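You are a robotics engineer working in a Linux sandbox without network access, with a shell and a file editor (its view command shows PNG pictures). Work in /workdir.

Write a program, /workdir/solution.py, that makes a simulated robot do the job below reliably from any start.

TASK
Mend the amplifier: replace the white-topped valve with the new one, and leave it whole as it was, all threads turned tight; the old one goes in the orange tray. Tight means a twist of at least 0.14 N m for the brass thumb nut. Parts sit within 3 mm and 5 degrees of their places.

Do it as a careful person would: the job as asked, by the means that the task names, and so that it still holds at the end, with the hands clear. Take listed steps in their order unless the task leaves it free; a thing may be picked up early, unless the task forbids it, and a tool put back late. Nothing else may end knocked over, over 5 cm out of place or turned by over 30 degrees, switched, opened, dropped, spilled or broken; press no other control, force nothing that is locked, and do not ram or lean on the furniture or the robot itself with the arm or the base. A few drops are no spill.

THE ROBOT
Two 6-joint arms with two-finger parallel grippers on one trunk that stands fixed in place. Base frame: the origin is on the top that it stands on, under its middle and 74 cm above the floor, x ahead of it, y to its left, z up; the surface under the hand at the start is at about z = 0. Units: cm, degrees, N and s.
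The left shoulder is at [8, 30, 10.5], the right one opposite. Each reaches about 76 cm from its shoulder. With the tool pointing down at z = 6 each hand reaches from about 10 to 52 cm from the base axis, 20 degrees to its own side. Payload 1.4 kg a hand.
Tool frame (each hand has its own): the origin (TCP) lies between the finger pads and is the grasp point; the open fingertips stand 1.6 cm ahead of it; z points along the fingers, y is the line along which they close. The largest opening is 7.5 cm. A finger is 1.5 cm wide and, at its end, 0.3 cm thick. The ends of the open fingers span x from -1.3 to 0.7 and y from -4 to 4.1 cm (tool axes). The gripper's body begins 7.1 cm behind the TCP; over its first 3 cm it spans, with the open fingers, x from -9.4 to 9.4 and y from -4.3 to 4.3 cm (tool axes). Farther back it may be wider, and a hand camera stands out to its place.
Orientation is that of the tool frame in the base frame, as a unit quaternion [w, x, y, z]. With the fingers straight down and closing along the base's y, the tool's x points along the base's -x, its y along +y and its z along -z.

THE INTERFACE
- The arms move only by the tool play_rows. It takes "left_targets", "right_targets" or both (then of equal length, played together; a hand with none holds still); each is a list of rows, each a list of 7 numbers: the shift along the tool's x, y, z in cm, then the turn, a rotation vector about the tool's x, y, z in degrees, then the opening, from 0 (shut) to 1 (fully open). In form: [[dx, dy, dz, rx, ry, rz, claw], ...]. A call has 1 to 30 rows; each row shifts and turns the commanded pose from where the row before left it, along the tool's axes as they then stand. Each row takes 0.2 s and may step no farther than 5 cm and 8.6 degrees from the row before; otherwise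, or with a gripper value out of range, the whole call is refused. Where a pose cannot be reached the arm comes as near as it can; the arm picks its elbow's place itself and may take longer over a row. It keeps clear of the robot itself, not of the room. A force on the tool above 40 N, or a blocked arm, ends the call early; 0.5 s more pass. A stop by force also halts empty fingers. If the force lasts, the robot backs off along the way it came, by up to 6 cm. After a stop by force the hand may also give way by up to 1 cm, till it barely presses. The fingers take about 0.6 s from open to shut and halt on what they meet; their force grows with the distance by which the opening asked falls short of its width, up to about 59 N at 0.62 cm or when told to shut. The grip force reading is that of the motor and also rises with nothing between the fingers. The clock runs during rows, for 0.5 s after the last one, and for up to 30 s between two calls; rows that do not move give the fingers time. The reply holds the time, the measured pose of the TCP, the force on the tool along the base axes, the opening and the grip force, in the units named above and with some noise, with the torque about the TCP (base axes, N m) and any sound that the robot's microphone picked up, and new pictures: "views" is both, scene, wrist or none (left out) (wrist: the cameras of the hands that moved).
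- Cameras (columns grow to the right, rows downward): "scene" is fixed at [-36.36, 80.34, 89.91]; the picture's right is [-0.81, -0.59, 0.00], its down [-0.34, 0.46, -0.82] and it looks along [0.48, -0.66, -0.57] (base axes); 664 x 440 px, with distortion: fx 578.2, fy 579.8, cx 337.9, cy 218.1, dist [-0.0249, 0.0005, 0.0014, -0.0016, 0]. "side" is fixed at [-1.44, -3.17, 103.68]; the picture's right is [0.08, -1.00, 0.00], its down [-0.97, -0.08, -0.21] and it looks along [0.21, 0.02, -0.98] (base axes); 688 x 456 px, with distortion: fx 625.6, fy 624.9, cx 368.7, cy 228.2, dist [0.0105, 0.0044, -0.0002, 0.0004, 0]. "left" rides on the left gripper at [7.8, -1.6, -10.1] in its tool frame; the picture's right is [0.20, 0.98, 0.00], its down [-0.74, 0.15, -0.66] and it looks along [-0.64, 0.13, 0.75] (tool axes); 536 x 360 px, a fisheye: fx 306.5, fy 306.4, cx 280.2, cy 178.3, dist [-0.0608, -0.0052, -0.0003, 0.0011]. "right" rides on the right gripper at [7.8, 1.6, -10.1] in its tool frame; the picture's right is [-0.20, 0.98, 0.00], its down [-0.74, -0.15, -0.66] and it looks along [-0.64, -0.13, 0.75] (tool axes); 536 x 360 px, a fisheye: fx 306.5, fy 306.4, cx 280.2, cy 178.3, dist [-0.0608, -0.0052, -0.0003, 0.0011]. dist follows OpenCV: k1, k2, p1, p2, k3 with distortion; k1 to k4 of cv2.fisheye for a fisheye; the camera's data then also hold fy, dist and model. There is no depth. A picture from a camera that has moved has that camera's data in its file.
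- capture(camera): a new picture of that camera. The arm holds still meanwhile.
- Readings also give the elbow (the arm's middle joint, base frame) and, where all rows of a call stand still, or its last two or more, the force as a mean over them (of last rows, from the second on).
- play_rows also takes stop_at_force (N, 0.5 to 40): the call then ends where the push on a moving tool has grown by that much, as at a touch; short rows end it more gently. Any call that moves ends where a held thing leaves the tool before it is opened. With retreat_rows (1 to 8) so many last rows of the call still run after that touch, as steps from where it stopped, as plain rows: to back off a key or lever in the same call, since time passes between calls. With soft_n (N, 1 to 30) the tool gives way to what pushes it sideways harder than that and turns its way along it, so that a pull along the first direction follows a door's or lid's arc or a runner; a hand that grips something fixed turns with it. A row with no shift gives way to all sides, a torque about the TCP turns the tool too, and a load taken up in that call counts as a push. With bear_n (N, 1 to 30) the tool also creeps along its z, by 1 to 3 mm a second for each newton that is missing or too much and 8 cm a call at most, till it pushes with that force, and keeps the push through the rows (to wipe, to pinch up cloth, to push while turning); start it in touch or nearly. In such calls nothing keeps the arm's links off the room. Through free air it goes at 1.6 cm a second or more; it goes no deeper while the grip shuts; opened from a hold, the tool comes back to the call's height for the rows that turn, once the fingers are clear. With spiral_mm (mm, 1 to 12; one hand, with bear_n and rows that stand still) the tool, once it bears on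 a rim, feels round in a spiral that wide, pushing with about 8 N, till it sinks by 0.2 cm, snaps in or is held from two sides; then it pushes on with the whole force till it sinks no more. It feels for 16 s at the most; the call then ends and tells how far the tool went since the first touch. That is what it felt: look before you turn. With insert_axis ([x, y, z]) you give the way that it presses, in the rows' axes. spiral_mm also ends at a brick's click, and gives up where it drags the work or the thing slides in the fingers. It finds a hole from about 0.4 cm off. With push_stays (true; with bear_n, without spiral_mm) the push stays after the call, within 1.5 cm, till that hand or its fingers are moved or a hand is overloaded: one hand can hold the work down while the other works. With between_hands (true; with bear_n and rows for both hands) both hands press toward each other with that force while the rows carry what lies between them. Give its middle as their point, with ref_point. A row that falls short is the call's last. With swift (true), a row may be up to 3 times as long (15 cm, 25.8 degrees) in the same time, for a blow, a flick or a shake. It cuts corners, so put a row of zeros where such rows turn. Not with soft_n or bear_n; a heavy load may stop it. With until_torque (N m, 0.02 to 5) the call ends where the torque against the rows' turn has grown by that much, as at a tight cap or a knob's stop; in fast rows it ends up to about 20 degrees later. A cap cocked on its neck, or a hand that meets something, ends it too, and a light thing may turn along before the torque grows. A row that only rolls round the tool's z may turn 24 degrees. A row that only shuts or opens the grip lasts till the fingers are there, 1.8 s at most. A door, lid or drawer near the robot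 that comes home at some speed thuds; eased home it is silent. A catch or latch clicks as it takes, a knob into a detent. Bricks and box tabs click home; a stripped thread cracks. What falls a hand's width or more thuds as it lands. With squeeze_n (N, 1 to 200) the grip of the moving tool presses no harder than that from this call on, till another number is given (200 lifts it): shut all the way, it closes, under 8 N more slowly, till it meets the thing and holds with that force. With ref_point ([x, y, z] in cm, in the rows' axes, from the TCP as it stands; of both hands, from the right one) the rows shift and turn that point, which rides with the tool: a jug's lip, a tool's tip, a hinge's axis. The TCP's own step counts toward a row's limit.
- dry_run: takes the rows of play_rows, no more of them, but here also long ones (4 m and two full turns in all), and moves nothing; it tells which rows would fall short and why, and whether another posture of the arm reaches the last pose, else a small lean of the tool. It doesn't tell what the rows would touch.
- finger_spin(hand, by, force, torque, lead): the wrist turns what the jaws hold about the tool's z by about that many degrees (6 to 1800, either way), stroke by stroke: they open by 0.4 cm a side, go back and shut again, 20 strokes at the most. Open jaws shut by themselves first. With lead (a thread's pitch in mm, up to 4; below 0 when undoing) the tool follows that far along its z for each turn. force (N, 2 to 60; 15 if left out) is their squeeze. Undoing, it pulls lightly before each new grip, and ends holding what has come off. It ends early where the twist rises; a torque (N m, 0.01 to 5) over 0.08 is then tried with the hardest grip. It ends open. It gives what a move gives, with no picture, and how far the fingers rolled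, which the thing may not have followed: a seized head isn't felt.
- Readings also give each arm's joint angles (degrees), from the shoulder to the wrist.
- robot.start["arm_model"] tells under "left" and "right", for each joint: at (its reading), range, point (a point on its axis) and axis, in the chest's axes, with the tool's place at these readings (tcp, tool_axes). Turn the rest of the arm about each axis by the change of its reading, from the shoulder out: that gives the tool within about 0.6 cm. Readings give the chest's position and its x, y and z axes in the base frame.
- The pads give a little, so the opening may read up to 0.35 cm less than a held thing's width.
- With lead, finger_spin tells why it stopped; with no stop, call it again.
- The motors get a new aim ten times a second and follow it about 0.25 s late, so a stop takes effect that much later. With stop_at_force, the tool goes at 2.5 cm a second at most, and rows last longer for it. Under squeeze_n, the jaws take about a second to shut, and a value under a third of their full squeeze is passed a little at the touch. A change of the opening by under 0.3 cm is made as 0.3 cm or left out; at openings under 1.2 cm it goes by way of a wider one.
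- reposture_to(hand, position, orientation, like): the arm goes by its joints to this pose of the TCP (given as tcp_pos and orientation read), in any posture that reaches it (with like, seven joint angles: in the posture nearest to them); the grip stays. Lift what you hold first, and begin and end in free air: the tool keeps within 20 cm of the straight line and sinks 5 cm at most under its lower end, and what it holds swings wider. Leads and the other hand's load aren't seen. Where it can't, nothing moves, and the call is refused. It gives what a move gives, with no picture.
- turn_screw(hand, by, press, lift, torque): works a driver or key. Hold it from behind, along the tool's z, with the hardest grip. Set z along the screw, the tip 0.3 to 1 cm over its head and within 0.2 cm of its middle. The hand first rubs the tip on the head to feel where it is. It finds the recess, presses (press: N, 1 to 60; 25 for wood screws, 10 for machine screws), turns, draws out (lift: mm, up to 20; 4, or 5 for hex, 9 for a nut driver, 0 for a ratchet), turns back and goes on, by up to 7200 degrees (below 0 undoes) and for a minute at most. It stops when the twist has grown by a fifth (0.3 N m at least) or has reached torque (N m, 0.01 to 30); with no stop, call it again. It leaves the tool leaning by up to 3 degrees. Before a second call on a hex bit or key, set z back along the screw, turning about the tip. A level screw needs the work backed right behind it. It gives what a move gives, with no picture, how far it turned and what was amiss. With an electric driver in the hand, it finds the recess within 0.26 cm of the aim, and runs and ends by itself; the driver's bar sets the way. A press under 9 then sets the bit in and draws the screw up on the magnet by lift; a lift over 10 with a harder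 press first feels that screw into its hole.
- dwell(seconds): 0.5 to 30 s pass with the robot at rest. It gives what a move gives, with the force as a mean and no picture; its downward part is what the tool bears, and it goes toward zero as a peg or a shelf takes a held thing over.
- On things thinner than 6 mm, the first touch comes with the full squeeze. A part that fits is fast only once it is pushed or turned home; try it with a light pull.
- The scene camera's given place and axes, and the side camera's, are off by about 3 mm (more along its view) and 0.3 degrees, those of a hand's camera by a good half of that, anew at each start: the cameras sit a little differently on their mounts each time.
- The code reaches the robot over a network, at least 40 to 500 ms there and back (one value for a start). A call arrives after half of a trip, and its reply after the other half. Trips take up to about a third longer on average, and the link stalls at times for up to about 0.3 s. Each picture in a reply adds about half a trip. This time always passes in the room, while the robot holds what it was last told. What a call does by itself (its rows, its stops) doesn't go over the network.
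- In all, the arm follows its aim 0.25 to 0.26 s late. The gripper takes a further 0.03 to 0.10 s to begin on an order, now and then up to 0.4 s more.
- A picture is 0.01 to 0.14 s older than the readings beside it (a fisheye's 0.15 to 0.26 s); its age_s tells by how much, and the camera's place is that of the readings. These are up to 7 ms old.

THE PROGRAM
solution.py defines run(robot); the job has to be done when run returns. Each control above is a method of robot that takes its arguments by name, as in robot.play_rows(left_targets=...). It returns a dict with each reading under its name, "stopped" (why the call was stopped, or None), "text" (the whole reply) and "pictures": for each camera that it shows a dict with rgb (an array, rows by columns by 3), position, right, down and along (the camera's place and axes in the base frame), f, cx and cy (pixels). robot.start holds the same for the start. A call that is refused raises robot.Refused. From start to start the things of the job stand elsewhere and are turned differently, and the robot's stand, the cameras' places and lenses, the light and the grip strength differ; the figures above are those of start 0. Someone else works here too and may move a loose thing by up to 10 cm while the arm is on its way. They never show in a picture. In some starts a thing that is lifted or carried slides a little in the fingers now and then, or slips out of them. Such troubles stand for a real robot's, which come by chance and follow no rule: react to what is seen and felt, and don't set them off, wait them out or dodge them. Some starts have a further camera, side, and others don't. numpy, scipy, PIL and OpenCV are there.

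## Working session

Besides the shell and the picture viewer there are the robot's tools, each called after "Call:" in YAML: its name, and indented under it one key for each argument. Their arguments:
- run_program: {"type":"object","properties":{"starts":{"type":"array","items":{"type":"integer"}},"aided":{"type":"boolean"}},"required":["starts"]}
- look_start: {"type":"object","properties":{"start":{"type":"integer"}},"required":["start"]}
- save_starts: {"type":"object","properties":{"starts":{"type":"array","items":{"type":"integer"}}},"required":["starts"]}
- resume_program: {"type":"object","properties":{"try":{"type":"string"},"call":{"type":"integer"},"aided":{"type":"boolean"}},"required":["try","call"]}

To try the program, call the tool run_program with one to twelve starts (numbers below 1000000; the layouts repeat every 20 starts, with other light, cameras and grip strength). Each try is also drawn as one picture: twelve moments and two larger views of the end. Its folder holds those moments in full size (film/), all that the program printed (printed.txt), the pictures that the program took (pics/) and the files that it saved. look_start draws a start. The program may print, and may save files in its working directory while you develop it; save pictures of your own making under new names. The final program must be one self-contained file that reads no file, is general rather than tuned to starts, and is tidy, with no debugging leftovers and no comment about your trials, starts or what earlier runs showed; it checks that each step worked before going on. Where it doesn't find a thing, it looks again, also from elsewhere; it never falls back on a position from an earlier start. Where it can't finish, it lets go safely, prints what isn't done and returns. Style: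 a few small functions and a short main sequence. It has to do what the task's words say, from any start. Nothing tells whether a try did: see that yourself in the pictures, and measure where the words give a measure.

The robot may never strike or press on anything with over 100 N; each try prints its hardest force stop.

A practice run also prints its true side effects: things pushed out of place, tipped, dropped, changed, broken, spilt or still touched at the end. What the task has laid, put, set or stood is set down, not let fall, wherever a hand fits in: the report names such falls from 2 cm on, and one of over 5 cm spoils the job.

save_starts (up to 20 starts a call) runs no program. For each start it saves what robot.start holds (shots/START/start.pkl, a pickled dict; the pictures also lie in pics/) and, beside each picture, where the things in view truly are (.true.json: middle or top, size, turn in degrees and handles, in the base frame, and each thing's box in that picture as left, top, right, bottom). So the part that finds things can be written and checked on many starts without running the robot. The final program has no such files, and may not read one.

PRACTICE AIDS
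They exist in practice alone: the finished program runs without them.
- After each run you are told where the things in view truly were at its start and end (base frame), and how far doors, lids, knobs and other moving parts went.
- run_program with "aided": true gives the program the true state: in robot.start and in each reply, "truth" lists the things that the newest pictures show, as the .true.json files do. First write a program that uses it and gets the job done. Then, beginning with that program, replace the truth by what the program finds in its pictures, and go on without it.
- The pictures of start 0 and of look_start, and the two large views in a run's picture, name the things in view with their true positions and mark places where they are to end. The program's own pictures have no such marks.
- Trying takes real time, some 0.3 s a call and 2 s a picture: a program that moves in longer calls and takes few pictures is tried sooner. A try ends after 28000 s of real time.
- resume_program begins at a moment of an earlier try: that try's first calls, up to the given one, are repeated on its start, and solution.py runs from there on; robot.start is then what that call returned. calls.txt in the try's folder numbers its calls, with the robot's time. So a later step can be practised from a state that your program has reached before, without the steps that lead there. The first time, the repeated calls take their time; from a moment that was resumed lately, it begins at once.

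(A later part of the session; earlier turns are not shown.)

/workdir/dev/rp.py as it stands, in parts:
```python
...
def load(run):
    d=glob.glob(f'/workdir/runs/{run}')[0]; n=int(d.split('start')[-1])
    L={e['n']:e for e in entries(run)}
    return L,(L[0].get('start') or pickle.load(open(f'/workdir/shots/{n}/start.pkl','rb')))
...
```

Call:
run_program:
  starts: [171,172,173,174,175,176,177,178,179,180,181,182]

```text
start 171: the program ran to its end; ended at 1704 s after 812 calls; force stops 0; side effects: none; picture: runs/038_start171/film.png
truly, at the start (base frame, cm): valve amplifier middle [26.6, 5.9, 8.0], turned -142.0 degrees; valve guard middle [24.6, 8.4, 14.1], turned -142.0 degrees; valve middle [28.5, 11.5, 8.8], turned -142.0 degrees; valve middle [27.5, -16.4, 1.5], turned -156.0 degrees; valve middle [20.6, 5.3, 8.8], turned -142.0 degrees; brass thumb nut middle [32.2, 14.4, 15.5], turned -142.0 degrees; brass thumb nut middle [16.9, 2.4, 15.5], turned -142.0 degrees; white-topped valve middle [24.6, 8.4, 8.8], turned -142.0 degrees; orange tray top [37.7, 30.0, 0.4], turned -90.0 degrees; orange tray middle [37.7, 30.0, 1.4], turned -90.0 degrees; microphone grille middle [37.7, 47.0, 2.4], turned -90.0 degrees; valve holder middle [36.7, -12.0, 1.7], turned 90.0 degrees; orange rubber damper middle [29.7, 48.0, 0.4], turned -90.0 degrees; blue microphone sleeve middle [37.7, 55.0, 3.3], turned -90.0 degrees; microphone capsule middle [22.7, 48.0, 1.1], turned -90.0 degrees; yellow foam liner middle [29.7, 55.0, 1.5], turned -90.0 degrees
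truly, at the end (base frame, cm): valve amplifier middle [26.5, 5.9, 8.0], turned -142.0 degrees; valve guard middle [24.6, 8.5, 14.1], turned -142.0 degrees; valve middle [28.5, 11.5, 8.8], turned -142.0 degrees; valve middle [24.6, 8.4, 8.8], turned -142.0 degrees; valve middle [20.6, 5.3, 8.8], turned -142.0 degrees; brass thumb nut middle [32.2, 14.4, 15.5], turned -24.0 degrees; brass thumb nut middle [16.9, 2.4, 15.5], turned 84.0 degrees; white-topped valve middle [36.4, 31.3, 1.9], turned -69.0 degrees; orange tray top [37.7, 30.0, 0.4], turned -90.0 degrees; orange tray middle [37.7, 30.0, 1.4], turned -90.0 degrees; valve holder middle [36.7, -12.0, 1.7], turned 90.0 degrees; valve amplifier volume knob middle [14.8, 6.5, 2.7], turned to -0.0 degrees (shut -135.0, open 135.0); microphone grille middle [37.7, 47.0, 2.4], turned -90.0 degrees; orange rubber damper middle [29.7, 48.0, 0.4], turned -90.0 degrees; microphone capsule middle [22.7, 48.0, 1.1], turned -90.0 degrees; amplifier leaflet middle [56.0, -0.1, 13.3], turned -87.0 degrees
truly, parts that move: valve amplifier volume knob turns from -135 (shut) to 135 (open) degrees: 0 at the start, 0 to 0 on the way, -0 at the end
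The new valve is in, the guard is on, both nuts are tight and the old valve lies in the tray.

start 172: the program ran to its end; ended at 1653 s after 905 calls; force stops 0; side effects: none; picture: runs/038_start172/film.png
truly, at the start (base frame, cm): valve amplifier middle [22.6, 8.1, 8.0], turned -67.0 degrees; valve guard middle [19.6, 6.9, 14.1], turned -67.0 degrees; valve middle [17.7, 11.4, 8.8], turned -67.0 degrees; valve middle [44.9, -11.5, 1.5], turned 148.0 degrees; valve middle [21.6, 2.3, 8.8], turned -67.0 degrees; brass thumb nut middle [15.8, 15.8, 15.5], turned -67.0 degrees; brass thumb nut middle [23.5, -2.1, 15.5], turned -67.0 degrees; white-topped valve middle [19.6, 6.9, 8.8], turned -67.0 degrees; orange tray top [32.7, 30.0, 0.4], turned -90.0 degrees; orange tray middle [32.7, 30.0, 1.4], turned -90.0 degrees; amplifier leaflet middle [51.8, 17.6, 13.3], turned -88.0 degrees; microphone grille middle [32.7, 47.0, 2.4], turned -90.0 degrees; valve holder middle [31.7, -12.0, 1.7], turned 90.0 degrees; orange rubber damper middle [24.7, 48.0, 0.4], turned -90.0 degrees; blue microphone sleeve middle [32.7, 55.0, 3.3], turned -90.0 degrees; microphone capsule middle [17.7, 48.0, 1.1], turned -90.0 degrees
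truly, at the end (base frame, cm): valve amplifier middle [22.6, 8.1, 8.0], turned -67.0 degrees; valve guard middle [19.6, 6.8, 14.1], turned -67.0 degrees; valve middle [17.7, 11.4, 8.8], turned -67.0 degrees; valve middle [19.6, 6.9, 8.8], turned -67.0 degrees; valve middle [21.6, 2.3, 8.8], turned -67.0 degrees; brass thumb nut middle [15.8, 15.8, 15.5], turned -104.0 degrees; brass thumb nut middle [23.5, -2.1, 15.5], turned -98.0 degrees; white-topped valve middle [33.8, 29.4, 1.9], turned -114.0 degrees; orange tray top [32.7, 30.0, 0.4], turned -90.0 degrees; valve holder middle [31.7, -12.0, 1.7], turned 90.0 degrees; amplifier leaflet middle [51.8, 17.6, 13.3], turned -88.0 degrees; orange tray middle [32.7, 30.0, 1.4], turned -90.0 degrees; valve amplifier volume knob middle [18.9, -3.0, 2.7], turned to 0.0 degrees (shut -135.0, open 135.0); microphone grille middle [32.7, 47.0, 2.4], turned -90.0 degrees; orange rubber damper middle [24.7, 48.0, 0.4], turned -90.0 degrees; green circuit board middle [19.0, -52.0, 2.9], turned -90.0 degrees
truly, parts that move: valve amplifier volume knob turns from -135 (shut) to 135 (open) degrees: 0 at the start, 0 to 0 on the way, 0 at the end
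The new valve is in, the guard is on, both nuts are tight and the old valve lies in the tray.

start 173: the program ran to its end; ended at 1640 s after 989 calls; force stops 0; side effects: none; picture: runs/038_start173/film.png
truly, at the start (base frame, cm): valve amplifier middle [31.5, -3.6, 8.0], turned -79.0 degrees; valve guard middle [28.3, -4.2, 14.1], turned -79.0 degrees; valve middle [27.4, 0.7, 8.8], turned -79.0 degrees; valve middle [46.7, -7.9, 1.5], turned 26.0 degrees; valve middle [29.3, -9.1, 8.8], turned -79.0 degrees; brass thumb nut middle [26.5, 5.3, 15.5], turned -79.0 degrees; brass thumb nut middle [30.2, -13.7, 15.5], turned -79.0 degrees; white-topped valve middle [28.3, -4.2, 8.8], turned -79.0 degrees; orange tray top [42.7, 20.0, 0.4], turned -90.0 degrees; microphone grille middle [42.7, 37.0, 2.4], turned -90.0 degrees; valve holder middle [41.7, -22.0, 1.7], turned 90.0 degrees; orange tray middle [42.7, 20.0, 1.4], turned -90.0 degrees; orange rubber damper middle [34.7, 38.0, 0.4], turned -90.0 degrees; blue microphone sleeve middle [42.7, 45.0, 3.3], turned -90.0 degrees; microphone capsule middle [27.7, 38.0, 1.1], turned -90.0 degrees; yellow foam liner middle [34.7, 45.0, 1.5], turned -90.0 degrees
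truly, at the end (base frame, cm): valve amplifier middle [31.5, -3.6, 8.0], turned -79.0 degrees; valve guard middle [28.2, -4.2, 14.1], turned -79.0 degrees; valve middle [27.4, 0.7, 8.8], turned -79.0 degrees; valve middle [28.3, -4.2, 8.8], turned -79.0 degrees; valve middle [29.3, -9.1, 8.8], turned -79.0 degrees; brass thumb nut middle [26.5, 5.3, 15.5], turned 130.0 degrees; brass thumb nut middle [30.2, -13.7, 15.5], turned 45.0 degrees; white-topped valve middle [42.9, 20.6, 1.9], turned -86.0 degrees; orange tray top [42.7, 20.0, 0.4], turned -90.0 degrees; valve amplifier volume knob middle [25.6, -13.7, 2.7], turned to -0.0 degrees (shut -135.0, open 135.0); valve holder middle [41.7, -22.0, 1.7], turned 90.0 degrees; orange tray middle [42.7, 20.0, 1.4], turned -90.0 degrees; microphone capsule middle [27.4, 38.6, 1.1], turned -92.0 degrees; microphone grille middle [42.7, 37.0, 2.4], turned -90.0 degrees; orange rubber damper middle [34.7, 38.0, 0.4], turned -90.0 degrees; yellow foam liner middle [34.7, 45.0, 1.5], turned -90.0 degrees
truly, parts that move: valve amplifier volume knob turns from -135 (shut) to 135 (open) degrees: 0 at the start, 0 to 0 on the way, -0 at the end
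Mishap at 'put nut on': the thumb nut slipped out of the fingers.
Mishap at 'put nut on': the thumb nut is not where it was.
The new valve is in, the guard is on, both nuts are tight and the old valve lies in the tray.

start 174: the program ran to its end; ended at 1304 s after 758 calls; force stops 0; side effects: none; picture: runs/038_start174/film.png
truly, at the start (base frame, cm): valve amplifier middle [22.8, 5.2, 8.0], turned -95.0 degrees; valve guard middle [19.6, 5.5, 14.1], turned -95.0 degrees; valve middle [20.1, 10.5, 8.8], turned -95.0 degrees; valve middle [34.7, -11.1, 1.5], turned -150.0 degrees; valve middle [19.1, 0.6, 8.8], turned -95.0 degrees; brass thumb nut middle [20.5, 15.2, 15.5], turned -95.0 degrees; brass thumb nut middle [18.7, -4.1, 15.5], turned -95.0 degrees; white-topped valve middle [19.6, 5.5, 8.8], turned -95.0 degrees; orange tray top [25.5, 23.1, 0.4], turned 93.0 degrees; microphone grille middle [32.7, 42.0, 2.4], turned -90.0 degrees; valve holder middle [31.7, -17.0, 1.7], turned 90.0 degrees; orange tray middle [25.5, 23.1, 1.4], turned 93.0 degrees; orange rubber damper middle [24.7, 43.0, 0.4], turned -90.0 degrees; blue microphone sleeve middle [32.7, 50.0, 3.3], turned -90.0 degrees; yellow foam liner middle [24.7, 50.0, 1.5], turned -90.0 degrees; amplifier leaflet middle [51.5, -0.3, 13.3], turned -92.0 degrees
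truly, at the end (base frame, cm): valve amplifier middle [22.8, 5.2, 8.0], turned -95.0 degrees; valve guard middle [19.5, 5.6, 14.1], turned -95.0 degrees; valve middle [20.1, 10.5, 8.8], turned -95.0 degrees; valve middle [19.6, 5.5, 8.8], turned -95.0 degrees; valve middle [19.1, 0.6, 8.8], turned -95.0 degrees; brass thumb nut middle [20.5, 15.2, 15.5], turned 173.0 degrees; brass thumb nut middle [18.7, -4.1, 15.5], turned -4.0 degrees; white-topped valve middle [25.2, 23.1, 1.9], turned 152.0 degrees; orange tray top [25.5, 23.1, 0.4], turned 92.0 degrees; valve holder middle [31.7, -17.0, 1.7], turned 90.0 degrees; orange tray middle [25.5, 23.1, 1.4], turned 92.0 degrees; microphone grille middle [32.7, 42.0, 2.4], turned -90.0 degrees; orange rubber damper middle [24.7, 43.0, 0.4], turned -90.0 degrees; amplifier leaflet middle [51.5, -0.3, 13.3], turned -92.0 degrees; microphone capsule middle [17.7, 43.0, 1.1], turned -90.0 degrees; valve amplifier volume knob middle [14.2, -2.8, 2.7], turned to 0.0 degrees (shut -135.0, open 135.0)
truly, parts that move: valve amplifier volume knob turns from -135 (shut) to 135 (open) degrees: 0 at the start, 0 to 0 on the way, 0 at the end
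The new valve is in, the guard is on, both nuts are tight and the old valve lies in the tray.

start 175: the program ran to its end; ended at 1466 s after 839 calls; force stops 0; side effects: none; picture: runs/038_start175/film.png
truly, at the start (base frame, cm): valve amplifier middle [19.6, 1.4, 8.0], turned -76.0 degrees; valve guard middle [16.5, 0.7, 14.1], turned -76.0 degrees; valve middle [15.4, 5.5, 8.8], turned -76.0 degrees; valve middle [21.2, -21.7, 1.5], turned 118.0 degrees; valve middle [17.7, -4.2, 8.8], turned -76.0 degrees; brass thumb nut middle [14.3, 10.1, 15.5], turned -76.0 degrees; brass thumb nut middle [18.8, -8.7, 15.5], turned -76.0 degrees; white-topped valve middle [16.5, 0.7, 8.8], turned -76.0 degrees; orange tray top [35.3, 8.8, 0.4], turned 175.0 degrees; microphone grille middle [32.7, 37.0, 2.4], turned -90.0 degrees; valve holder middle [31.7, -22.0, 1.7], turned 90.0 degrees; blue microphone sleeve middle [32.7, 45.0, 3.3], turned -90.0 degrees; orange rubber damper middle [24.7, 38.0, 0.4], turned -90.0 degrees; yellow foam liner middle [24.7, 45.0, 1.5], turned -90.0 degrees; orange tray middle [35.3, 8.8, 1.4], turned 175.0 degrees; microphone capsule middle [17.7, 38.0, 1.1], turned -90.0 degrees
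truly, at the end (base frame, cm): valve amplifier middle [19.6, 1.4, 8.0], turned -76.0 degrees; valve guard middle [16.4, 0.7, 14.1], turned -77.0 degrees; valve middle [15.3, 5.6, 8.8], turned -76.0 degrees; valve middle [16.5, 0.7, 8.8], turned -76.0 degrees; brass thumb nut middle [14.2, 10.1, 15.5], turned -21.0 degrees; brass thumb nut middle [18.8, -8.7, 15.5], turned -108.0 degrees; white-topped valve middle [34.2, 7.5, 1.9], turned -160.0 degrees; orange tray top [35.3, 8.7, 0.4], turned 175.0 degrees; valve holder middle [31.7, -22.0, 1.7], turned 90.0 degrees; microphone grille middle [32.7, 37.0, 2.4], turned -90.0 degrees; orange tray middle [35.3, 8.7, 1.4], turned 175.0 degrees; valve amplifier volume knob middle [14.2, -8.9, 2.7], turned to 0.0 degrees (shut -135.0, open 135.0); orange rubber damper middle [24.7, 38.0, 0.4], turned -90.0 degrees; blue microphone sleeve middle [32.7, 45.0, 3.3], turned -90.0 degrees; amplifier leaflet middle [53.4, -4.3, 13.3], turned -90.0 degrees; microphone capsule middle [17.7, 38.0, 1.1], turned -90.0 degrees
truly, parts that move: valve amplifier volume knob turns from -135 (shut) to 135 (open) degrees: 0 at the start, 0 to 0 on the way, 0 at the end
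Mishap at 'plug in': the left arm was stopped.
The new valve is in, the guard is on, both nuts are tight and the old valve lies in the tray.

start 176: the program ran to its end; ended at 1378 s after 797 calls; force stops 0; side effects: none; picture: runs/038_start176/film.png
truly, at the start (base frame, cm): valve amplifier middle [27.7, -0.4, 8.0], turned -89.0 degrees; valve guard middle [24.5, -0.4, 14.1], turned -89.0 degrees; valve middle [24.4, 4.6, 8.8], turned -89.0 degrees; valve middle [33.6, -18.3, 1.5], turned 44.0 degrees; valve middle [24.6, -5.4, 8.8], turned -89.0 degrees; brass thumb nut middle [24.3, 9.3, 15.5], turned -89.0 degrees; brass thumb nut middle [24.7, -10.1, 15.5], turned -89.0 degrees; white-topped valve middle [24.5, -0.4, 8.8], turned -89.0 degrees; orange tray top [42.7, 10.0, 0.4], turned -90.0 degrees; microphone grille middle [42.7, 27.0, 2.4], turned -90.0 degrees; blue microphone sleeve middle [42.7, 35.0, 3.3], turned -90.0 degrees; valve holder middle [41.7, -32.0, 1.7], turned 90.0 degrees; orange rubber damper middle [34.7, 28.0, 0.4], turned -90.0 degrees; yellow foam liner middle [34.7, 35.0, 1.5], turned -90.0 degrees; microphone capsule middle [27.7, 28.0, 1.1], turned -90.0 degrees; stand stem middle [27.7, 35.0, 2.4], turned -90.0 degrees
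truly, at the end (base frame, cm): valve amplifier middle [27.7, -0.4, 8.0], turned -89.0 degrees; valve guard middle [24.5, -0.3, 14.1], turned -89.0 degrees; valve middle [24.4, 4.6, 8.8], turned -89.0 degrees; valve middle [24.5, -0.4, 8.8], turned -89.0 degrees; valve middle [24.6, -5.4, 8.8], turned -89.0 degrees; brass thumb nut middle [24.3, 9.3, 15.5], turned -46.0 degrees; brass thumb nut middle [24.7, -10.1, 15.5], turned -51.0 degrees; white-topped valve middle [43.6, 9.2, 1.9], turned 66.0 degrees; orange tray top [42.8, 10.1, 0.4], turned -90.0 degrees; microphone capsule middle [27.7, 28.0, 1.1], turned -90.0 degrees; microphone grille middle [42.7, 27.0, 2.4], turned -90.0 degrees; orange rubber damper middle [34.7, 28.0, 0.4], turned -90.0 degrees; valve holder middle [41.7, -32.0, 1.7], turned 90.0 degrees; yellow foam liner middle [34.7, 35.0, 1.5], turned -90.0 degrees; stand stem middle [27.7, 35.0, 2.4], turned -90.0 degrees; blue microphone sleeve middle [42.7, 35.0, 3.3], turned -90.0 degrees
truly, parts that move: valve amplifier volume knob turns from -135 (shut) to 135 (open) degrees: 0 at the start, 0 to 0 on the way, -0 at the end
The new valve is in, the guard is on, both nuts are tight and the old valve lies in the tray.

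start 177: the program ran to its end; ended at 1572 s after 827 calls; force stops 0; side effects: none; picture: runs/038_start177/film.png
truly, at the start (base frame, cm): valve amplifier middle [27.7, -1.1, 8.0], turned -96.0 degrees; valve guard middle [24.5, -0.7, 14.1], turned -96.0 degrees; valve middle [25.0, 4.3, 8.8], turned -96.0 degrees; valve middle [42.7, -1.8, 1.5], turned -23.0 degrees; valve middle [23.9, -5.7, 8.8], turned -96.0 degrees; brass thumb nut middle [25.5, 8.9, 15.5], turned -96.0 degrees; brass thumb nut middle [23.4, -10.4, 15.5], turned -96.0 degrees; white-topped valve middle [24.5, -0.7, 8.8], turned -96.0 degrees; orange tray top [44.0, 20.0, 0.4], turned 177.0 degrees; orange tray middle [44.0, 20.0, 1.4], turned 177.0 degrees; microphone grille middle [42.7, 47.0, 2.4], turned -90.0 degrees; valve holder middle [41.7, -12.0, 1.7], turned 90.0 degrees; orange rubber damper middle [34.7, 48.0, 0.4], turned -90.0 degrees; microphone capsule middle [27.7, 48.0, 1.1], turned -90.0 degrees; green circuit board middle [29.0, -52.0, 2.9], turned -90.0 degrees; blue microphone sleeve middle [42.7, 55.0, 3.3], turned -90.0 degrees
truly, at the end (base frame, cm): valve amplifier middle [27.7, -1.1, 8.0], turned -96.0 degrees; valve guard middle [24.5, -0.8, 14.1], turned -96.0 degrees; valve middle [25.0, 4.3, 8.8], turned -96.0 degrees; valve middle [24.5, -0.7, 8.8], turned -96.0 degrees; valve middle [23.9, -5.7, 8.8], turned -96.0 degrees; brass thumb nut middle [25.5, 8.9, 15.5], turned -12.0 degrees; brass thumb nut middle [23.4, -10.4, 15.5], turned -33.0 degrees; white-topped valve middle [43.9, 20.0, 1.9], turned -13.0 degrees; orange tray top [44.0, 20.0, 0.4], turned 177.0 degrees; orange tray middle [44.0, 20.0, 1.4], turned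 177.0 degrees; valve holder middle [41.7, -12.0, 1.7], turned 90.0 degrees; valve amplifier volume knob middle [19.0, -9.0, 2.7], turned to 0.0 degrees (shut -135.0, open 135.0); microphone capsule middle [27.7, 48.0, 1.1], turned -90.0 degrees; microphone grille middle [42.7, 47.0, 2.4], turned -90.0 degrees; orange rubber damper middle [34.7, 48.0, 0.4], turned -90.0 degrees; green circuit board middle [29.0, -52.0, 2.9], turned -90.0 degrees
truly, parts that move: valve amplifier volume knob turns from -135 (shut) to 135 (open) degrees: 0 at the start, 0 to 0 on the way, 0 at the end
The new valve is in, the guard is on, both nuts are tight and the old valve lies in the tray.

start 178: the program ran to its end; ended at 1245 s after 709 calls; force stops 0; side effects: none; picture: runs/038_start178/film.png
truly, at the start (base frame, cm): valve amplifier middle [26.6, 0.5, 8.0], turned -63.0 degrees; valve guard middle [23.8, -1.0, 14.1], turned -63.0 degrees; valve middle [21.5, 3.5, 8.8], turned -63.0 degrees; valve middle [44.7, -1.7, 1.5], turned -40.0 degrees; valve middle [26.1, -5.4, 8.8], turned -63.0 degrees; brass thumb nut middle [19.4, 7.7, 15.5], turned -63.0 degrees; brass thumb nut middle [28.2, -9.6, 15.5], turned -63.0 degrees; white-topped valve middle [23.8, -1.0, 8.8], turned -63.0 degrees; orange tray top [42.7, 20.0, 0.4], turned -90.0 degrees; microphone grille middle [42.7, 37.0, 2.4], turned -90.0 degrees; valve holder middle [41.7, -22.0, 1.7], turned 90.0 degrees; orange tray middle [42.7, 20.0, 1.4], turned -90.0 degrees; orange rubber damper middle [34.7, 38.0, 0.4], turned -90.0 degrees; blue microphone sleeve middle [42.7, 45.0, 3.3], turned -90.0 degrees; microphone capsule middle [27.7, 38.0, 1.1], turned -90.0 degrees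; yellow foam liner middle [34.7, 45.0, 1.5], turned -90.0 degrees
truly, at the end (base frame, cm): valve amplifier middle [26.6, 0.5, 8.0], turned -63.0 degrees; valve guard middle [23.8, -0.9, 14.1], turned -63.0 degrees; valve middle [21.5, 3.5, 8.8], turned -63.0 degrees; valve middle [23.8, -1.0, 8.8], turned -63.0 degrees; valve middle [26.0, -5.4, 8.8], turned -63.0 degrees; brass thumb nut middle [19.4, 7.7, 15.5], turned 81.0 degrees; brass thumb nut middle [28.2, -9.6, 15.5], turned -161.0 degrees; white-topped valve middle [43.7, 20.8, 1.9], turned -60.0 degrees; orange tray top [42.7, 20.0, 0.4], turned -90.0 degrees; valve holder middle [41.7, -22.0, 1.7], turned 90.0 degrees; valve amplifier volume knob middle [23.7, -10.9, 2.7], turned to 0.0 degrees (shut -135.0, open 135.0); orange tray middle [42.7, 20.0, 1.4], turned -90.0 degrees; microphone capsule middle [27.7, 38.0, 1.1], turned -90.0 degrees; microphone grille middle [42.7, 37.0, 2.4], turned -90.0 degrees; orange rubber damper middle [34.7, 38.0, 0.4], turned -90.0 degrees; yellow foam liner middle [34.7, 45.0, 1.5], turned -90.0 degrees
truly, parts that move: valve amplifier volume knob turns from -135 (shut) to 135 (open) degrees: 0 at the start, 0 to 0 on the way, 0 at the end
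The new valve is in, the guard is on, both nuts are tight and the old valve lies in the tray.

start 179: the program ran to its end; ended at 1393 s after 907 calls; force stops 0; side effects: none; picture: runs/038_start179/film.png
truly, at the start (base frame, cm): valve amplifier middle [22.3, -7.5, 8.0], turned -129.0 degrees; valve guard middle [19.8, -5.5, 14.1], turned -129.0 degrees; valve middle [22.9, -1.6, 8.8], turned -129.0 degrees; valve middle [40.1, -10.6, 1.5], turned -134.0 degrees; valve middle [16.6, -9.3, 8.8], turned -129.0 degrees; brass thumb nut middle [25.9, 2.1, 15.5], turned -129.0 degrees; brass thumb nut middle [13.7, -13.0, 15.5], turned -129.0 degrees; white-topped valve middle [19.8, -5.5, 8.8], turned -129.0 degrees; orange tray top [37.7, 15.0, 0.4], turned -90.0 degrees; microphone grille middle [37.7, 32.0, 2.4], turned -90.0 degrees; valve holder middle [36.7, -27.0, 1.7], turned 90.0 degrees; blue microphone sleeve middle [37.7, 40.0, 3.3], turned -90.0 degrees; orange rubber damper middle [29.7, 33.0, 0.4], turned -90.0 degrees; yellow foam liner middle [29.7, 40.0, 1.5], turned -90.0 degrees; orange tray middle [37.7, 15.0, 1.4], turned -90.0 degrees; microphone capsule middle [22.7, 33.0, 1.1], turned -90.0 degrees
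truly, at the end (base frame, cm): valve amplifier middle [22.3, -7.5, 8.0], turned -129.0 degrees; valve guard middle [19.7, -5.4, 14.1], turned -129.0 degrees; valve middle [22.9, -1.6, 8.8], turned -129.0 degrees; valve middle [19.8, -5.5, 8.8], turned -129.0 degrees; valve middle [16.6, -9.3, 8.8], turned -129.0 degrees; brass thumb nut middle [25.9, 2.1, 15.5], turned -74.0 degrees; brass thumb nut middle [13.7, -13.0, 15.5], turned -164.0 degrees; white-topped valve middle [38.7, 15.3, 1.9], turned 63.0 degrees; orange tray top [37.7, 15.0, 0.4], turned -90.0 degrees; valve holder middle [36.7, -27.0, 1.7], turned 90.0 degrees; microphone grille middle [37.7, 32.0, 2.4], turned -90.0 degrees; microphone capsule middle [22.7, 33.0, 1.1], turned -90.0 degrees; orange rubber damper middle [29.7, 33.0, 0.4], turned -90.0 degrees; orange tray middle [37.7, 15.0, 1.4], turned -90.0 degrees; blue microphone sleeve middle [37.7, 40.0, 3.3], turned -90.0 degrees; yellow foam liner middle [29.7, 40.0, 1.5], turned -90.0 degrees
truly, parts that move: valve amplifier volume knob turns from -135 (shut) to 135 (open) degrees: 0 at the start, 0 to 0 on the way, 0 at the end
Mishap at 'put nut on': the thumb nut is not where it was.
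The new valve is in, the guard is on, both nuts are tight and the old valve lies in the tray.

start 180: the program ran to its end; ended at 1349 s after 826 calls; force stops 0; side effects: none; picture: runs/038_start180/film.png
truly, at the start (base frame, cm): valve amplifier middle [23.2, -0.9, 8.0], turned -94.0 degrees; valve guard middle [20.0, -0.7, 14.1], turned -94.0 degrees; valve middle [20.4, 4.3, 8.8], turned -94.0 degrees; valve middle [19.4, -23.1, 1.5], turned -98.0 degrees; valve middle [19.6, -5.7, 8.8], turned -94.0 degrees; brass thumb nut middle [20.7, 9.0, 15.5], turned -94.0 degrees; brass thumb nut middle [19.2, -10.3, 15.5], turned -94.0 degrees; white-topped valve middle [20.0, -0.7, 8.8], turned -94.0 degrees; orange tray top [32.7, 20.0, 0.4], turned -90.0 degrees; microphone grille middle [32.7, 37.0, 2.4], turned -90.0 degrees; valve holder middle [31.7, -22.0, 1.7], turned 90.0 degrees; orange tray middle [32.7, 20.0, 1.4], turned -90.0 degrees; blue microphone sleeve middle [32.7, 45.0, 3.3], turned -90.0 degrees; orange rubber damper middle [24.7, 38.0, 0.4], turned -90.0 degrees; yellow foam liner middle [24.7, 45.0, 1.5], turned -90.0 degrees; microphone capsule middle [17.7, 38.0, 1.1], turned -90.0 degrees
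truly, at the end (base frame, cm): valve amplifier middle [23.2, -0.9, 8.0], turned -94.0 degrees; valve guard middle [20.0, -0.6, 14.1], turned -95.0 degrees; valve middle [20.4, 4.3, 8.8], turned -94.0 degrees; valve middle [20.0, -0.7, 8.8], turned -94.0 degrees; valve middle [19.6, -5.7, 8.8], turned -94.0 degrees; brass thumb nut middle [20.7, 9.0, 15.5], turned 58.0 degrees; brass thumb nut middle [19.2, -10.3, 15.5], turned -91.0 degrees; white-topped valve middle [33.9, 20.1, 1.9], turned 150.0 degrees; orange tray top [32.7, 20.0, 0.4], turned -90.0 degrees; orange tray middle [32.7, 20.0, 1.4], turned -90.0 degrees; valve holder middle [31.7, -22.0, 1.7], turned 90.0 degrees; microphone grille middle [32.7, 37.0, 2.4], turned -90.0 degrees; orange rubber damper middle [24.7, 38.0, 0.4], turned -90.0 degrees; blue microphone sleeve middle [32.7, 45.0, 3.3], turned -90.0 degrees; microphone capsule middle [17.7, 38.0, 1.1], turned -90.0 degrees; valve amplifier volume knob middle [14.8, -9.1, 2.7], turned to 0.0 degrees (shut -135.0, open 135.0)
truly, parts that move: valve amplifier volume knob turns from -135 (shut) to 135 (open) degrees: 0 at the start, 0 to 0 on the way, 0 at the end
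The new valve is in, the guard is on, both nuts are tight and the old valve lies in the tray.

start 181: the program ran to its end; ended at 1478 s after 907 calls; force stops 0; side effects: none; picture: runs/038_start181/film.png
truly, at the start (base frame, cm): valve amplifier middle [22.0, 4.4, 8.0], turned -64.0 degrees; valve guard middle [19.1, 3.0, 14.1], turned -64.0 degrees; valve middle [16.9, 7.4, 8.8], turned -64.0 degrees; valve middle [19.9, -16.8, 1.5], turned -17.0 degrees; valve middle [21.3, -1.5, 8.8], turned -64.0 degrees; brass thumb nut middle [14.8, 11.6, 15.5], turned -64.0 degrees; brass thumb nut middle [23.4, -5.7, 15.5], turned -64.0 degrees; white-topped valve middle [19.1, 3.0, 8.8], turned -64.0 degrees; orange tray top [37.7, 25.0, 0.4], turned -90.0 degrees; orange tray middle [37.7, 25.0, 1.4], turned -90.0 degrees; microphone grille middle [37.7, 42.0, 2.4], turned -90.0 degrees; valve holder middle [36.7, -17.0, 1.7], turned 90.0 degrees; orange rubber damper middle [29.7, 43.0, 0.4], turned -90.0 degrees; blue microphone sleeve middle [37.7, 50.0, 3.3], turned -90.0 degrees; amplifier leaflet middle [56.7, 12.5, 13.3], turned -93.0 degrees; microphone capsule middle [22.7, 43.0, 1.1], turned -90.0 degrees
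truly, at the end (base frame, cm): valve amplifier middle [22.0, 4.4, 8.0], turned -64.0 degrees; valve guard middle [19.0, 2.9, 14.1], turned -64.0 degrees; valve middle [16.9, 7.4, 8.8], turned -64.0 degrees; valve middle [19.1, 3.0, 8.8], turned -64.0 degrees; valve middle [21.3, -1.5, 8.8], turned -64.0 degrees; brass thumb nut middle [14.8, 11.6, 15.5], turned -52.0 degrees; brass thumb nut middle [23.4, -5.7, 15.5], turned 96.0 degrees; white-topped valve middle [36.9, 25.1, 1.9], turned 89.0 degrees; orange tray top [37.7, 25.0, 0.4], turned -90.0 degrees; valve holder middle [36.7, -17.0, 1.7], turned 90.0 degrees; orange tray middle [37.7, 25.0, 1.4], turned -90.0 degrees; valve amplifier volume knob middle [18.9, -6.9, 2.7], turned to 0.0 degrees (shut -135.0, open 135.0); microphone grille middle [37.7, 42.0, 2.4], turned -90.0 degrees; amplifier leaflet middle [56.7, 12.5, 13.3], turned -93.0 degrees; orange rubber damper middle [29.7, 43.0, 0.4], turned -90.0 degrees; microphone capsule middle [22.7, 43.0, 1.1], turned -90.0 degrees
truly, parts that move: valve amplifier volume knob turns from -135 (shut) to 135 (open) degrees: 0 at the start, 0 to 0 on the way, 0 at the end
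Mishap at 'take off': the thumb nut slipped out of the fingers.
The new valve is in, the guard is on, both nuts are tight and the old valve lies in the tray.

start 182: the program ran to its end; ended at 1513 s after 903 calls; force stops 0; side effects: none; picture: runs/038_start182/film.png
truly, at the start (base frame, cm): valve amplifier middle [17.2, -5.6, 8.0], turned -83.0 degrees; valve guard middle [14.1, -6.0, 14.1], turned -83.0 degrees; valve middle [13.4, -1.1, 8.8], turned -83.0 degrees; valve middle [36.3, -20.0, 1.5], turned -23.0 degrees; valve middle [14.7, -11.0, 8.8], turned -83.0 degrees; brass thumb nut middle [12.9, 3.6, 15.5], turned -83.0 degrees; brass thumb nut middle [15.2, -15.7, 15.5], turned -83.0 degrees; white-topped valve middle [14.1, -6.0, 8.8], turned -83.0 degrees; orange tray top [30.6, 15.8, 0.4], turned -148.0 degrees; microphone grille middle [32.7, 42.0, 2.4], turned -90.0 degrees; valve holder middle [31.7, -17.0, 1.7], turned 90.0 degrees; orange tray middle [30.6, 15.8, 1.4], turned -148.0 degrees; orange rubber damper middle [24.7, 43.0, 0.4], turned -90.0 degrees; blue microphone sleeve middle [32.7, 50.0, 3.3], turned -90.0 degrees; yellow foam liner middle [24.7, 50.0, 1.5], turned -90.0 degrees; amplifier leaflet middle [53.0, -3.8, 13.3], turned -90.0 degrees
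truly, at the end (base frame, cm): valve amplifier middle [17.2, -5.6, 8.0], turned -83.0 degrees; valve guard middle [14.0, -6.1, 14.1], turned -83.0 degrees; valve middle [13.4, -1.1, 8.8], turned -83.0 degrees; valve middle [14.0, -6.0, 8.8], turned -84.0 degrees; valve middle [14.6, -11.0, 8.8], turned -83.0 degrees; brass thumb nut middle [12.9, 3.6, 15.5], turned 98.0 degrees; brass thumb nut middle [15.2, -15.7, 15.5], turned -84.0 degrees; white-topped valve middle [31.0, 17.4, 1.9], turned -171.0 degrees; orange tray top [30.6, 15.8, 0.4], turned -148.0 degrees; valve holder middle [31.7, -17.0, 1.7], turned 90.0 degrees; orange tray middle [30.6, 15.8, 1.4], turned -148.0 degrees; microphone grille middle [32.7, 42.0, 2.4], turned -90.0 degrees; valve amplifier volume knob middle [10.6, -15.3, 2.7], turned to 0.0 degrees (shut -135.0, open 135.0); amplifier leaflet middle [53.0, -3.8, 13.3], turned -90.0 degrees; orange rubber damper middle [24.7, 43.0, 0.4], turned -90.0 degrees; microphone capsule middle [17.7, 43.0, 1.1], turned -90.0 degrees
truly, parts that move: valve amplifier volume knob turns from -135 (shut) to 135 (open) degrees: 0 at the start, 0 to 0 on the way, 0 at the end
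Mishap at 'put guard on': the guard is not where it was.
The new valve is in, the guard is on, both nuts are tight and the old valve lies in the tray.
```

```bash
cd /workdir
ls runs/038_start175/pics | tail -12; ls runs/038_start175/film; grep -n -i "stop" runs/038_start175/calls.txt | cut -c1-260 | head -20; cat dev/pics.py
```

```text
846_right.json
846_right.png
859_right.json
859_right.png
873_right.json
873_right.png
883_right.json
883_right.png
888_scene.json
888_scene.png
889_side.json
889_side.png
00_0s.png
01_43s.png
02_105s.png
03_201s.png
04_313s.png
05_479s.png
06_641s.png
07_749s.png
08_863s.png
09_1068s.png
10_1299s.png
11_1466s.png
"""pics.py run cols scale names..."""
import sys,cv2,numpy as np,glob
d='/workdir/runs/%s/pics/'%sys.argv[1]; cols=int(sys.argv[2]); s=float(sys.argv[3]); ims=[]
for n in sys.argv[4:]:
    f=glob.glob(d+'%03d_*.png'%int(n))[0]; im=cv2.imread(f); im=cv2.resize(im,(int(536*s),int(360*s)),interpolation=cv2.INTER_CUBIC)
    cv2.putText(im,f.split('/')[-1],(4,14),0,.5,(0,255,255),1); ims.append(im)
while len(ims)%cols: ims.append(ims[0]*0)
cv2.imwrite('/workdir/v/z.png',np.vstack([np.hstack(ims[i:i+cols]) for i in range(0,len(ims),cols)]))
```

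View /workdir/runs/038_start175/film.png

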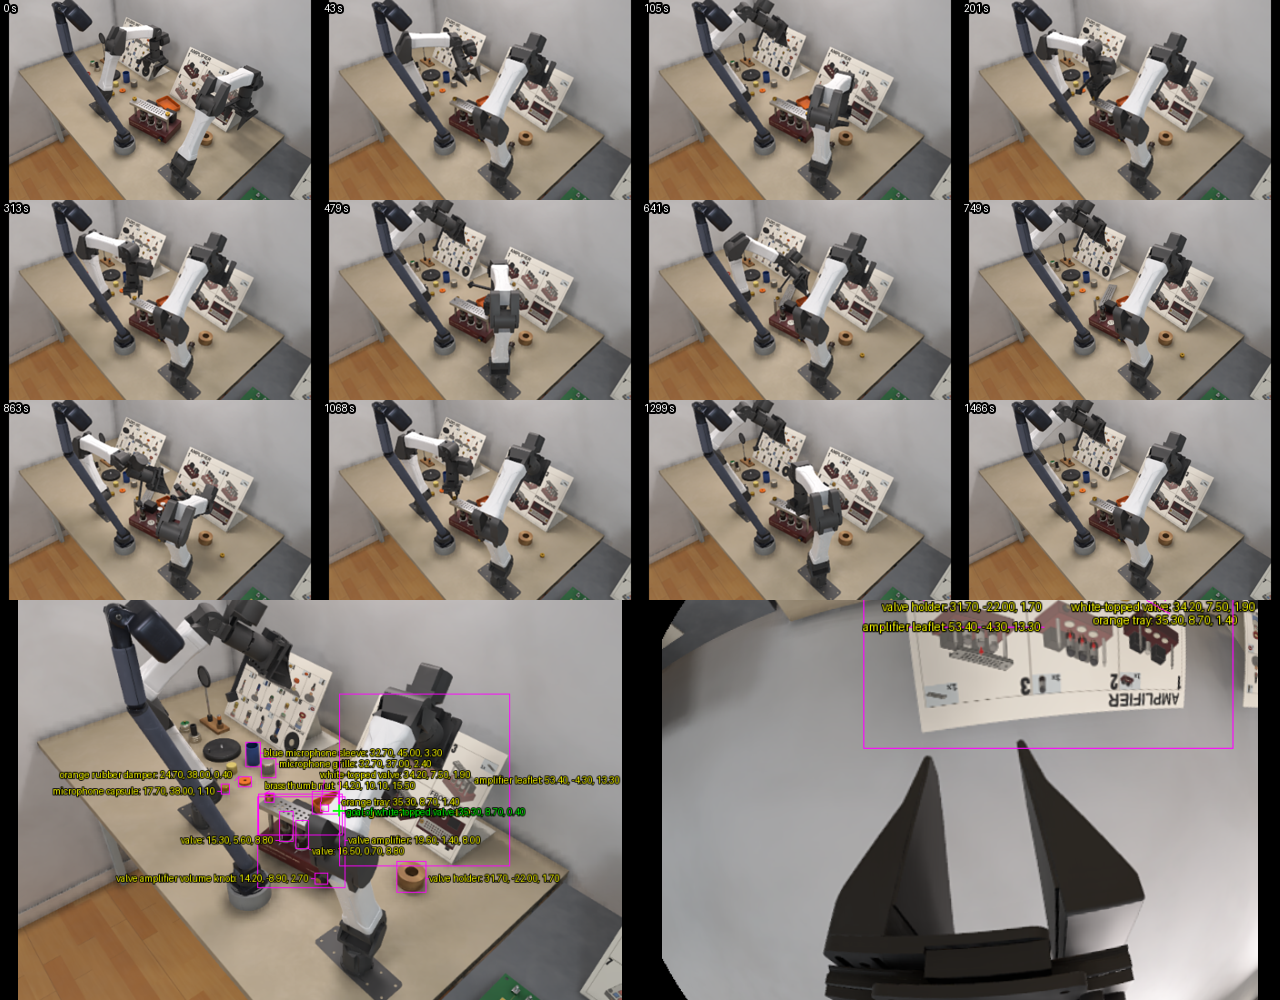

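```bash
cd /workdir; python3 - <<'E'
import cv2,numpy as np
a=cv2.imread('runs/038_start175/film/10_1299s.png'); print(a.shape)
h,w=a.shape[:2]
c=a[int(.35*h):int(.8*h),int(.3*w):int(.7*w)]
c=cv2.resize(c,(536,360),interpolation=cv2.INTER_CUBIC)
ims=[c]+[cv2.resize(cv2.imread('runs/038_start175/pics/'+n),(536,360)) for n in ('873_right.png','883_right.png','889_side.png')]
cv2.imwrite('v/z.png',np.vstack([np.hstack(ims[:2]),np.hstack(ims[2:])]))
E
head -5 runs/038_start175/calls.txt | cut -c1-300; cat dev/calls.py; cat dev/moved.py
```

```text
(400, 640, 3)
1 2.4 s play_rows
2 5.7 s play_rows
3 7.3 s play_rows
4 10.6 s play_rows
5 10.7 s capture
"""calls.py run lo hi [truthname]"""
from rp import *
L,st=load(sys.argv[1])
for n in range(int(sys.argv[2]),int(sys.argv[3])+1):
    e=L[n]; r=e['reply']; a=e['args']; s=a.get('hand') or a.get('camera') or ('left' if 'left_targets' in a else 'right'); rows=a.get(s+'_targets',[])
    tr=[(x['centre'],x['yaw'],x['tilt']) for x in r.get('truth',[]) if x['name'] in sys.argv[4:] and 'centre' in x] or ''
    if e['control']=='capture': print(n,'look',s); continue
    print(n,r['time'],s[0],len(rows),r.get(s+'_tcp_pos'),'w',r.get(s+'_gripper_width'),'g',r.get(s+'_grasp_force'),'F',r.get(s+'_force'),tr)
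"""moved.py run [min cm]: when things moved, by the logged truth"""
import sys,glob,pickle,numpy as np
d=glob.glob(f'/workdir/runs/{sys.argv[1]}')[0]; thr=float(sys.argv[2]) if len(sys.argv)>2 else .25
only=sys.argv[3:] 
from lib import entries
L=entries(sys.argv[1]); last={}; t=0
for e in L:
    r=e.get('reply') or e.get('start') or {}; t=r.get('time',t)
    by={}
    for x in r.get('truth',[]):
        if 'centre' in x: by.setdefault(x['name'],[]).append(x)
    for name,xs in by.items():
        if only and not any(o in name for o in only): continue
        if not only and name in('valve','brass thumb nut','valve guard','white-topped valve') or 'knob' in name: continue
        for x in xs:
            old=last.setdefault(name,[]); c=np.array(x['centre'])
            k=min(range(len(old)),key=lambda k:np.linalg.norm(old[k][0]-c),default=None)
            if k is None or np.linalg.norm(old[k][0]-c)>thr:
                if k is not None and e['n']: print('#%d t%.0f'%(e['n'],t),name,c,x.get('yaw'),x.get('tilt'),'| nearest',old[k][0],'seen at #%d'%old[k][1])
                old.append([c,e['n']])
            else: old[k][1]=e['n']
```

View /workdir/v/z.png

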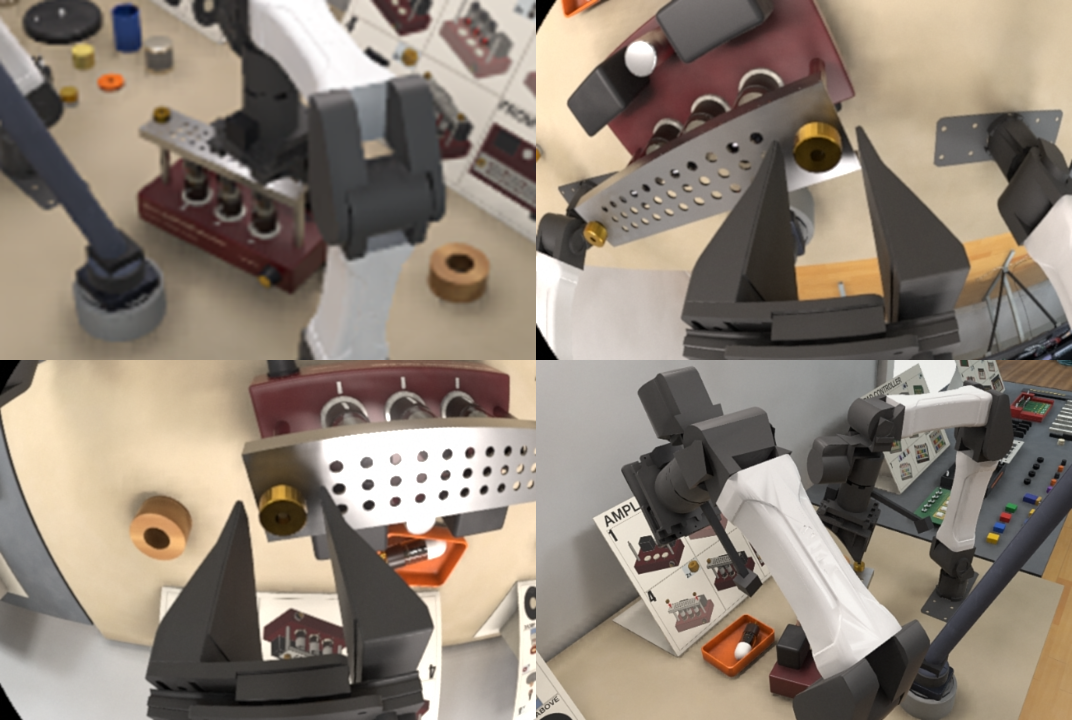

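View /workdir/runs/038_start173/film.png

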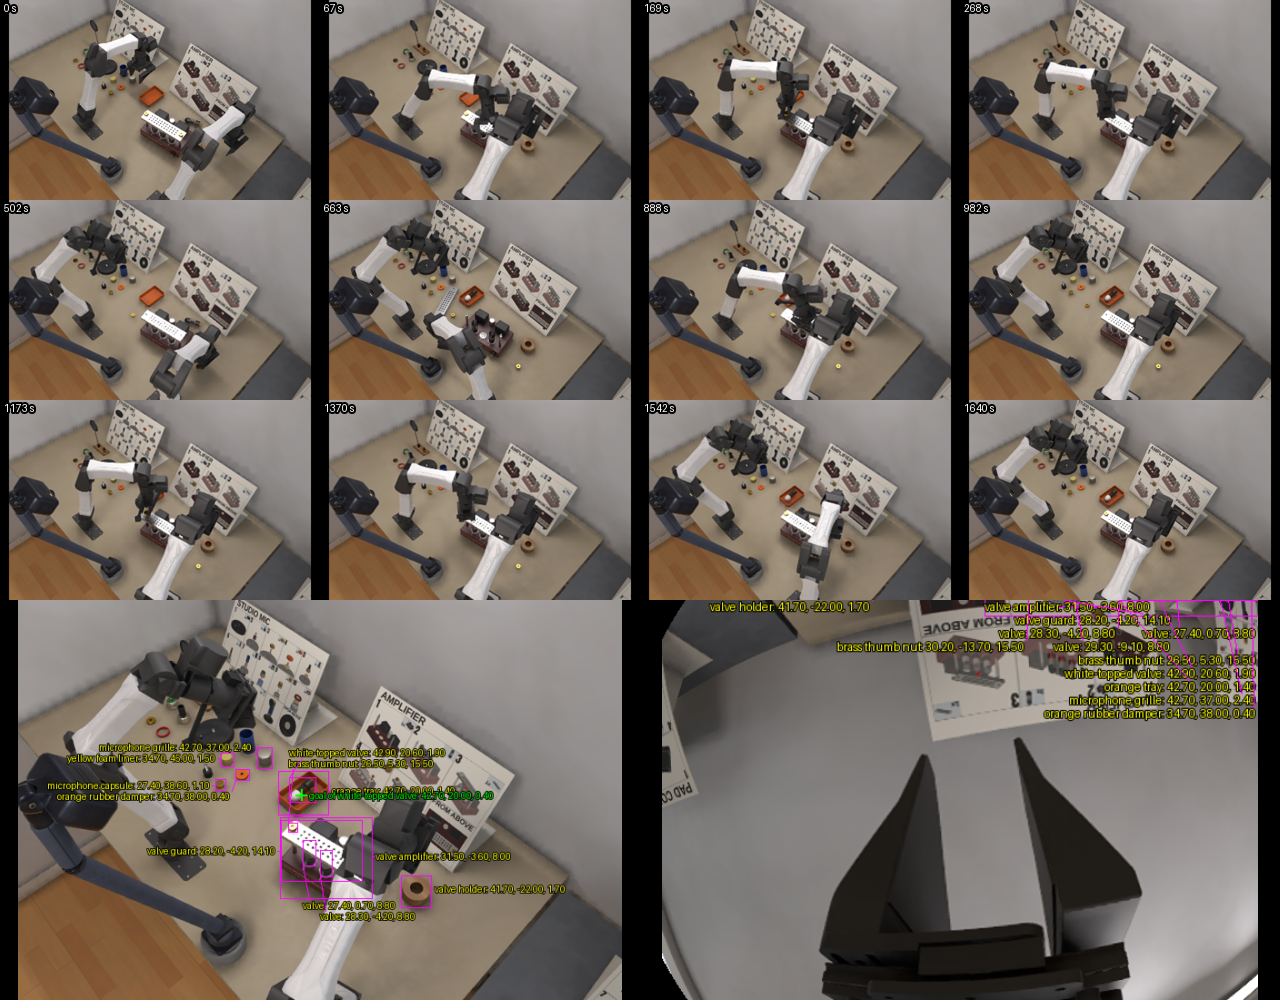

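```bash
cd /workdir; python3 - <<'E'
import cv2,numpy as np,glob,json
T={int(l.split()[0]):float(l.split()[1]) for l in open('runs/038_start173/calls.txt') if l.split()[0].isdigit()}
fs=sorted(glob.glob('runs/038_start173/pics/*_scene.png'),key=lambda f:int(f.split('/')[-1].split('_')[0]))
print([f.split('/')[-1] for f in fs])
j=json.load(open(fs[0].replace('.png','.json'))); print({k:j[k] for k in j if k!='dist'})
p=np.array([27.7,38,1.1])-j['position']; uv=np.array([p@j['right'],p@j['down']])/(p@j['along'])*j['f']+[j['cx'],j['cy']]; print(uv)
ims=[]
for f in fs:
    a=cv2.imread(f); u,v=uv.round().astype(int)
    c=cv2.resize(a[v-30:v+30,u-40:u+40],None,fx=3.2,fy=3.2,interpolation=cv2.INTER_CUBIC)
    cv2.drawMarker(c,(128,96),(255,0,255),cv2.MARKER_CROSS,8,1)
    cv2.putText(c,f.split('/')[-1],(4,14),0,.5,(0,255,255),1); ims.append(c)
while len(ims)%5: ims.append(ims[0]*0)
cv2.imwrite('v/z.png',np.vstack([np.hstack(ims[i:i+5]) for i in range(0,len(ims),5)]))
E
```

```text
['000_scene.png', '006_scene.png', '008_scene.png', '027_scene.png', '065_scene.png', '206_scene.png', '313_scene.png', '336_scene.png', '341_scene.png', '378_scene.png', '410_scene.png', '514_scene.png', '576_scene.png', '595_scene.png', '598_scene.png', '600_scene.png', '620_scene.png', '623_scene.png', '625_scene.png', '666_scene.png', '691_scene.png', '875_scene.png', '1041_scene.png']
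{'position': [-17.03, -51.49, 117.54], 'right': [0.7197, -0.6942, 0.0], 'down': [-0.5472, -0.5673, -0.6154], 'along': [0.4272, 0.4429, -0.7882], 'f': 578.2, 'cx': 337.9, 'cy': 218.1, 'fy': 579.8, 'model': 'radial', 'age_s': 0.076}
[222.92293232 204.32217444]
```

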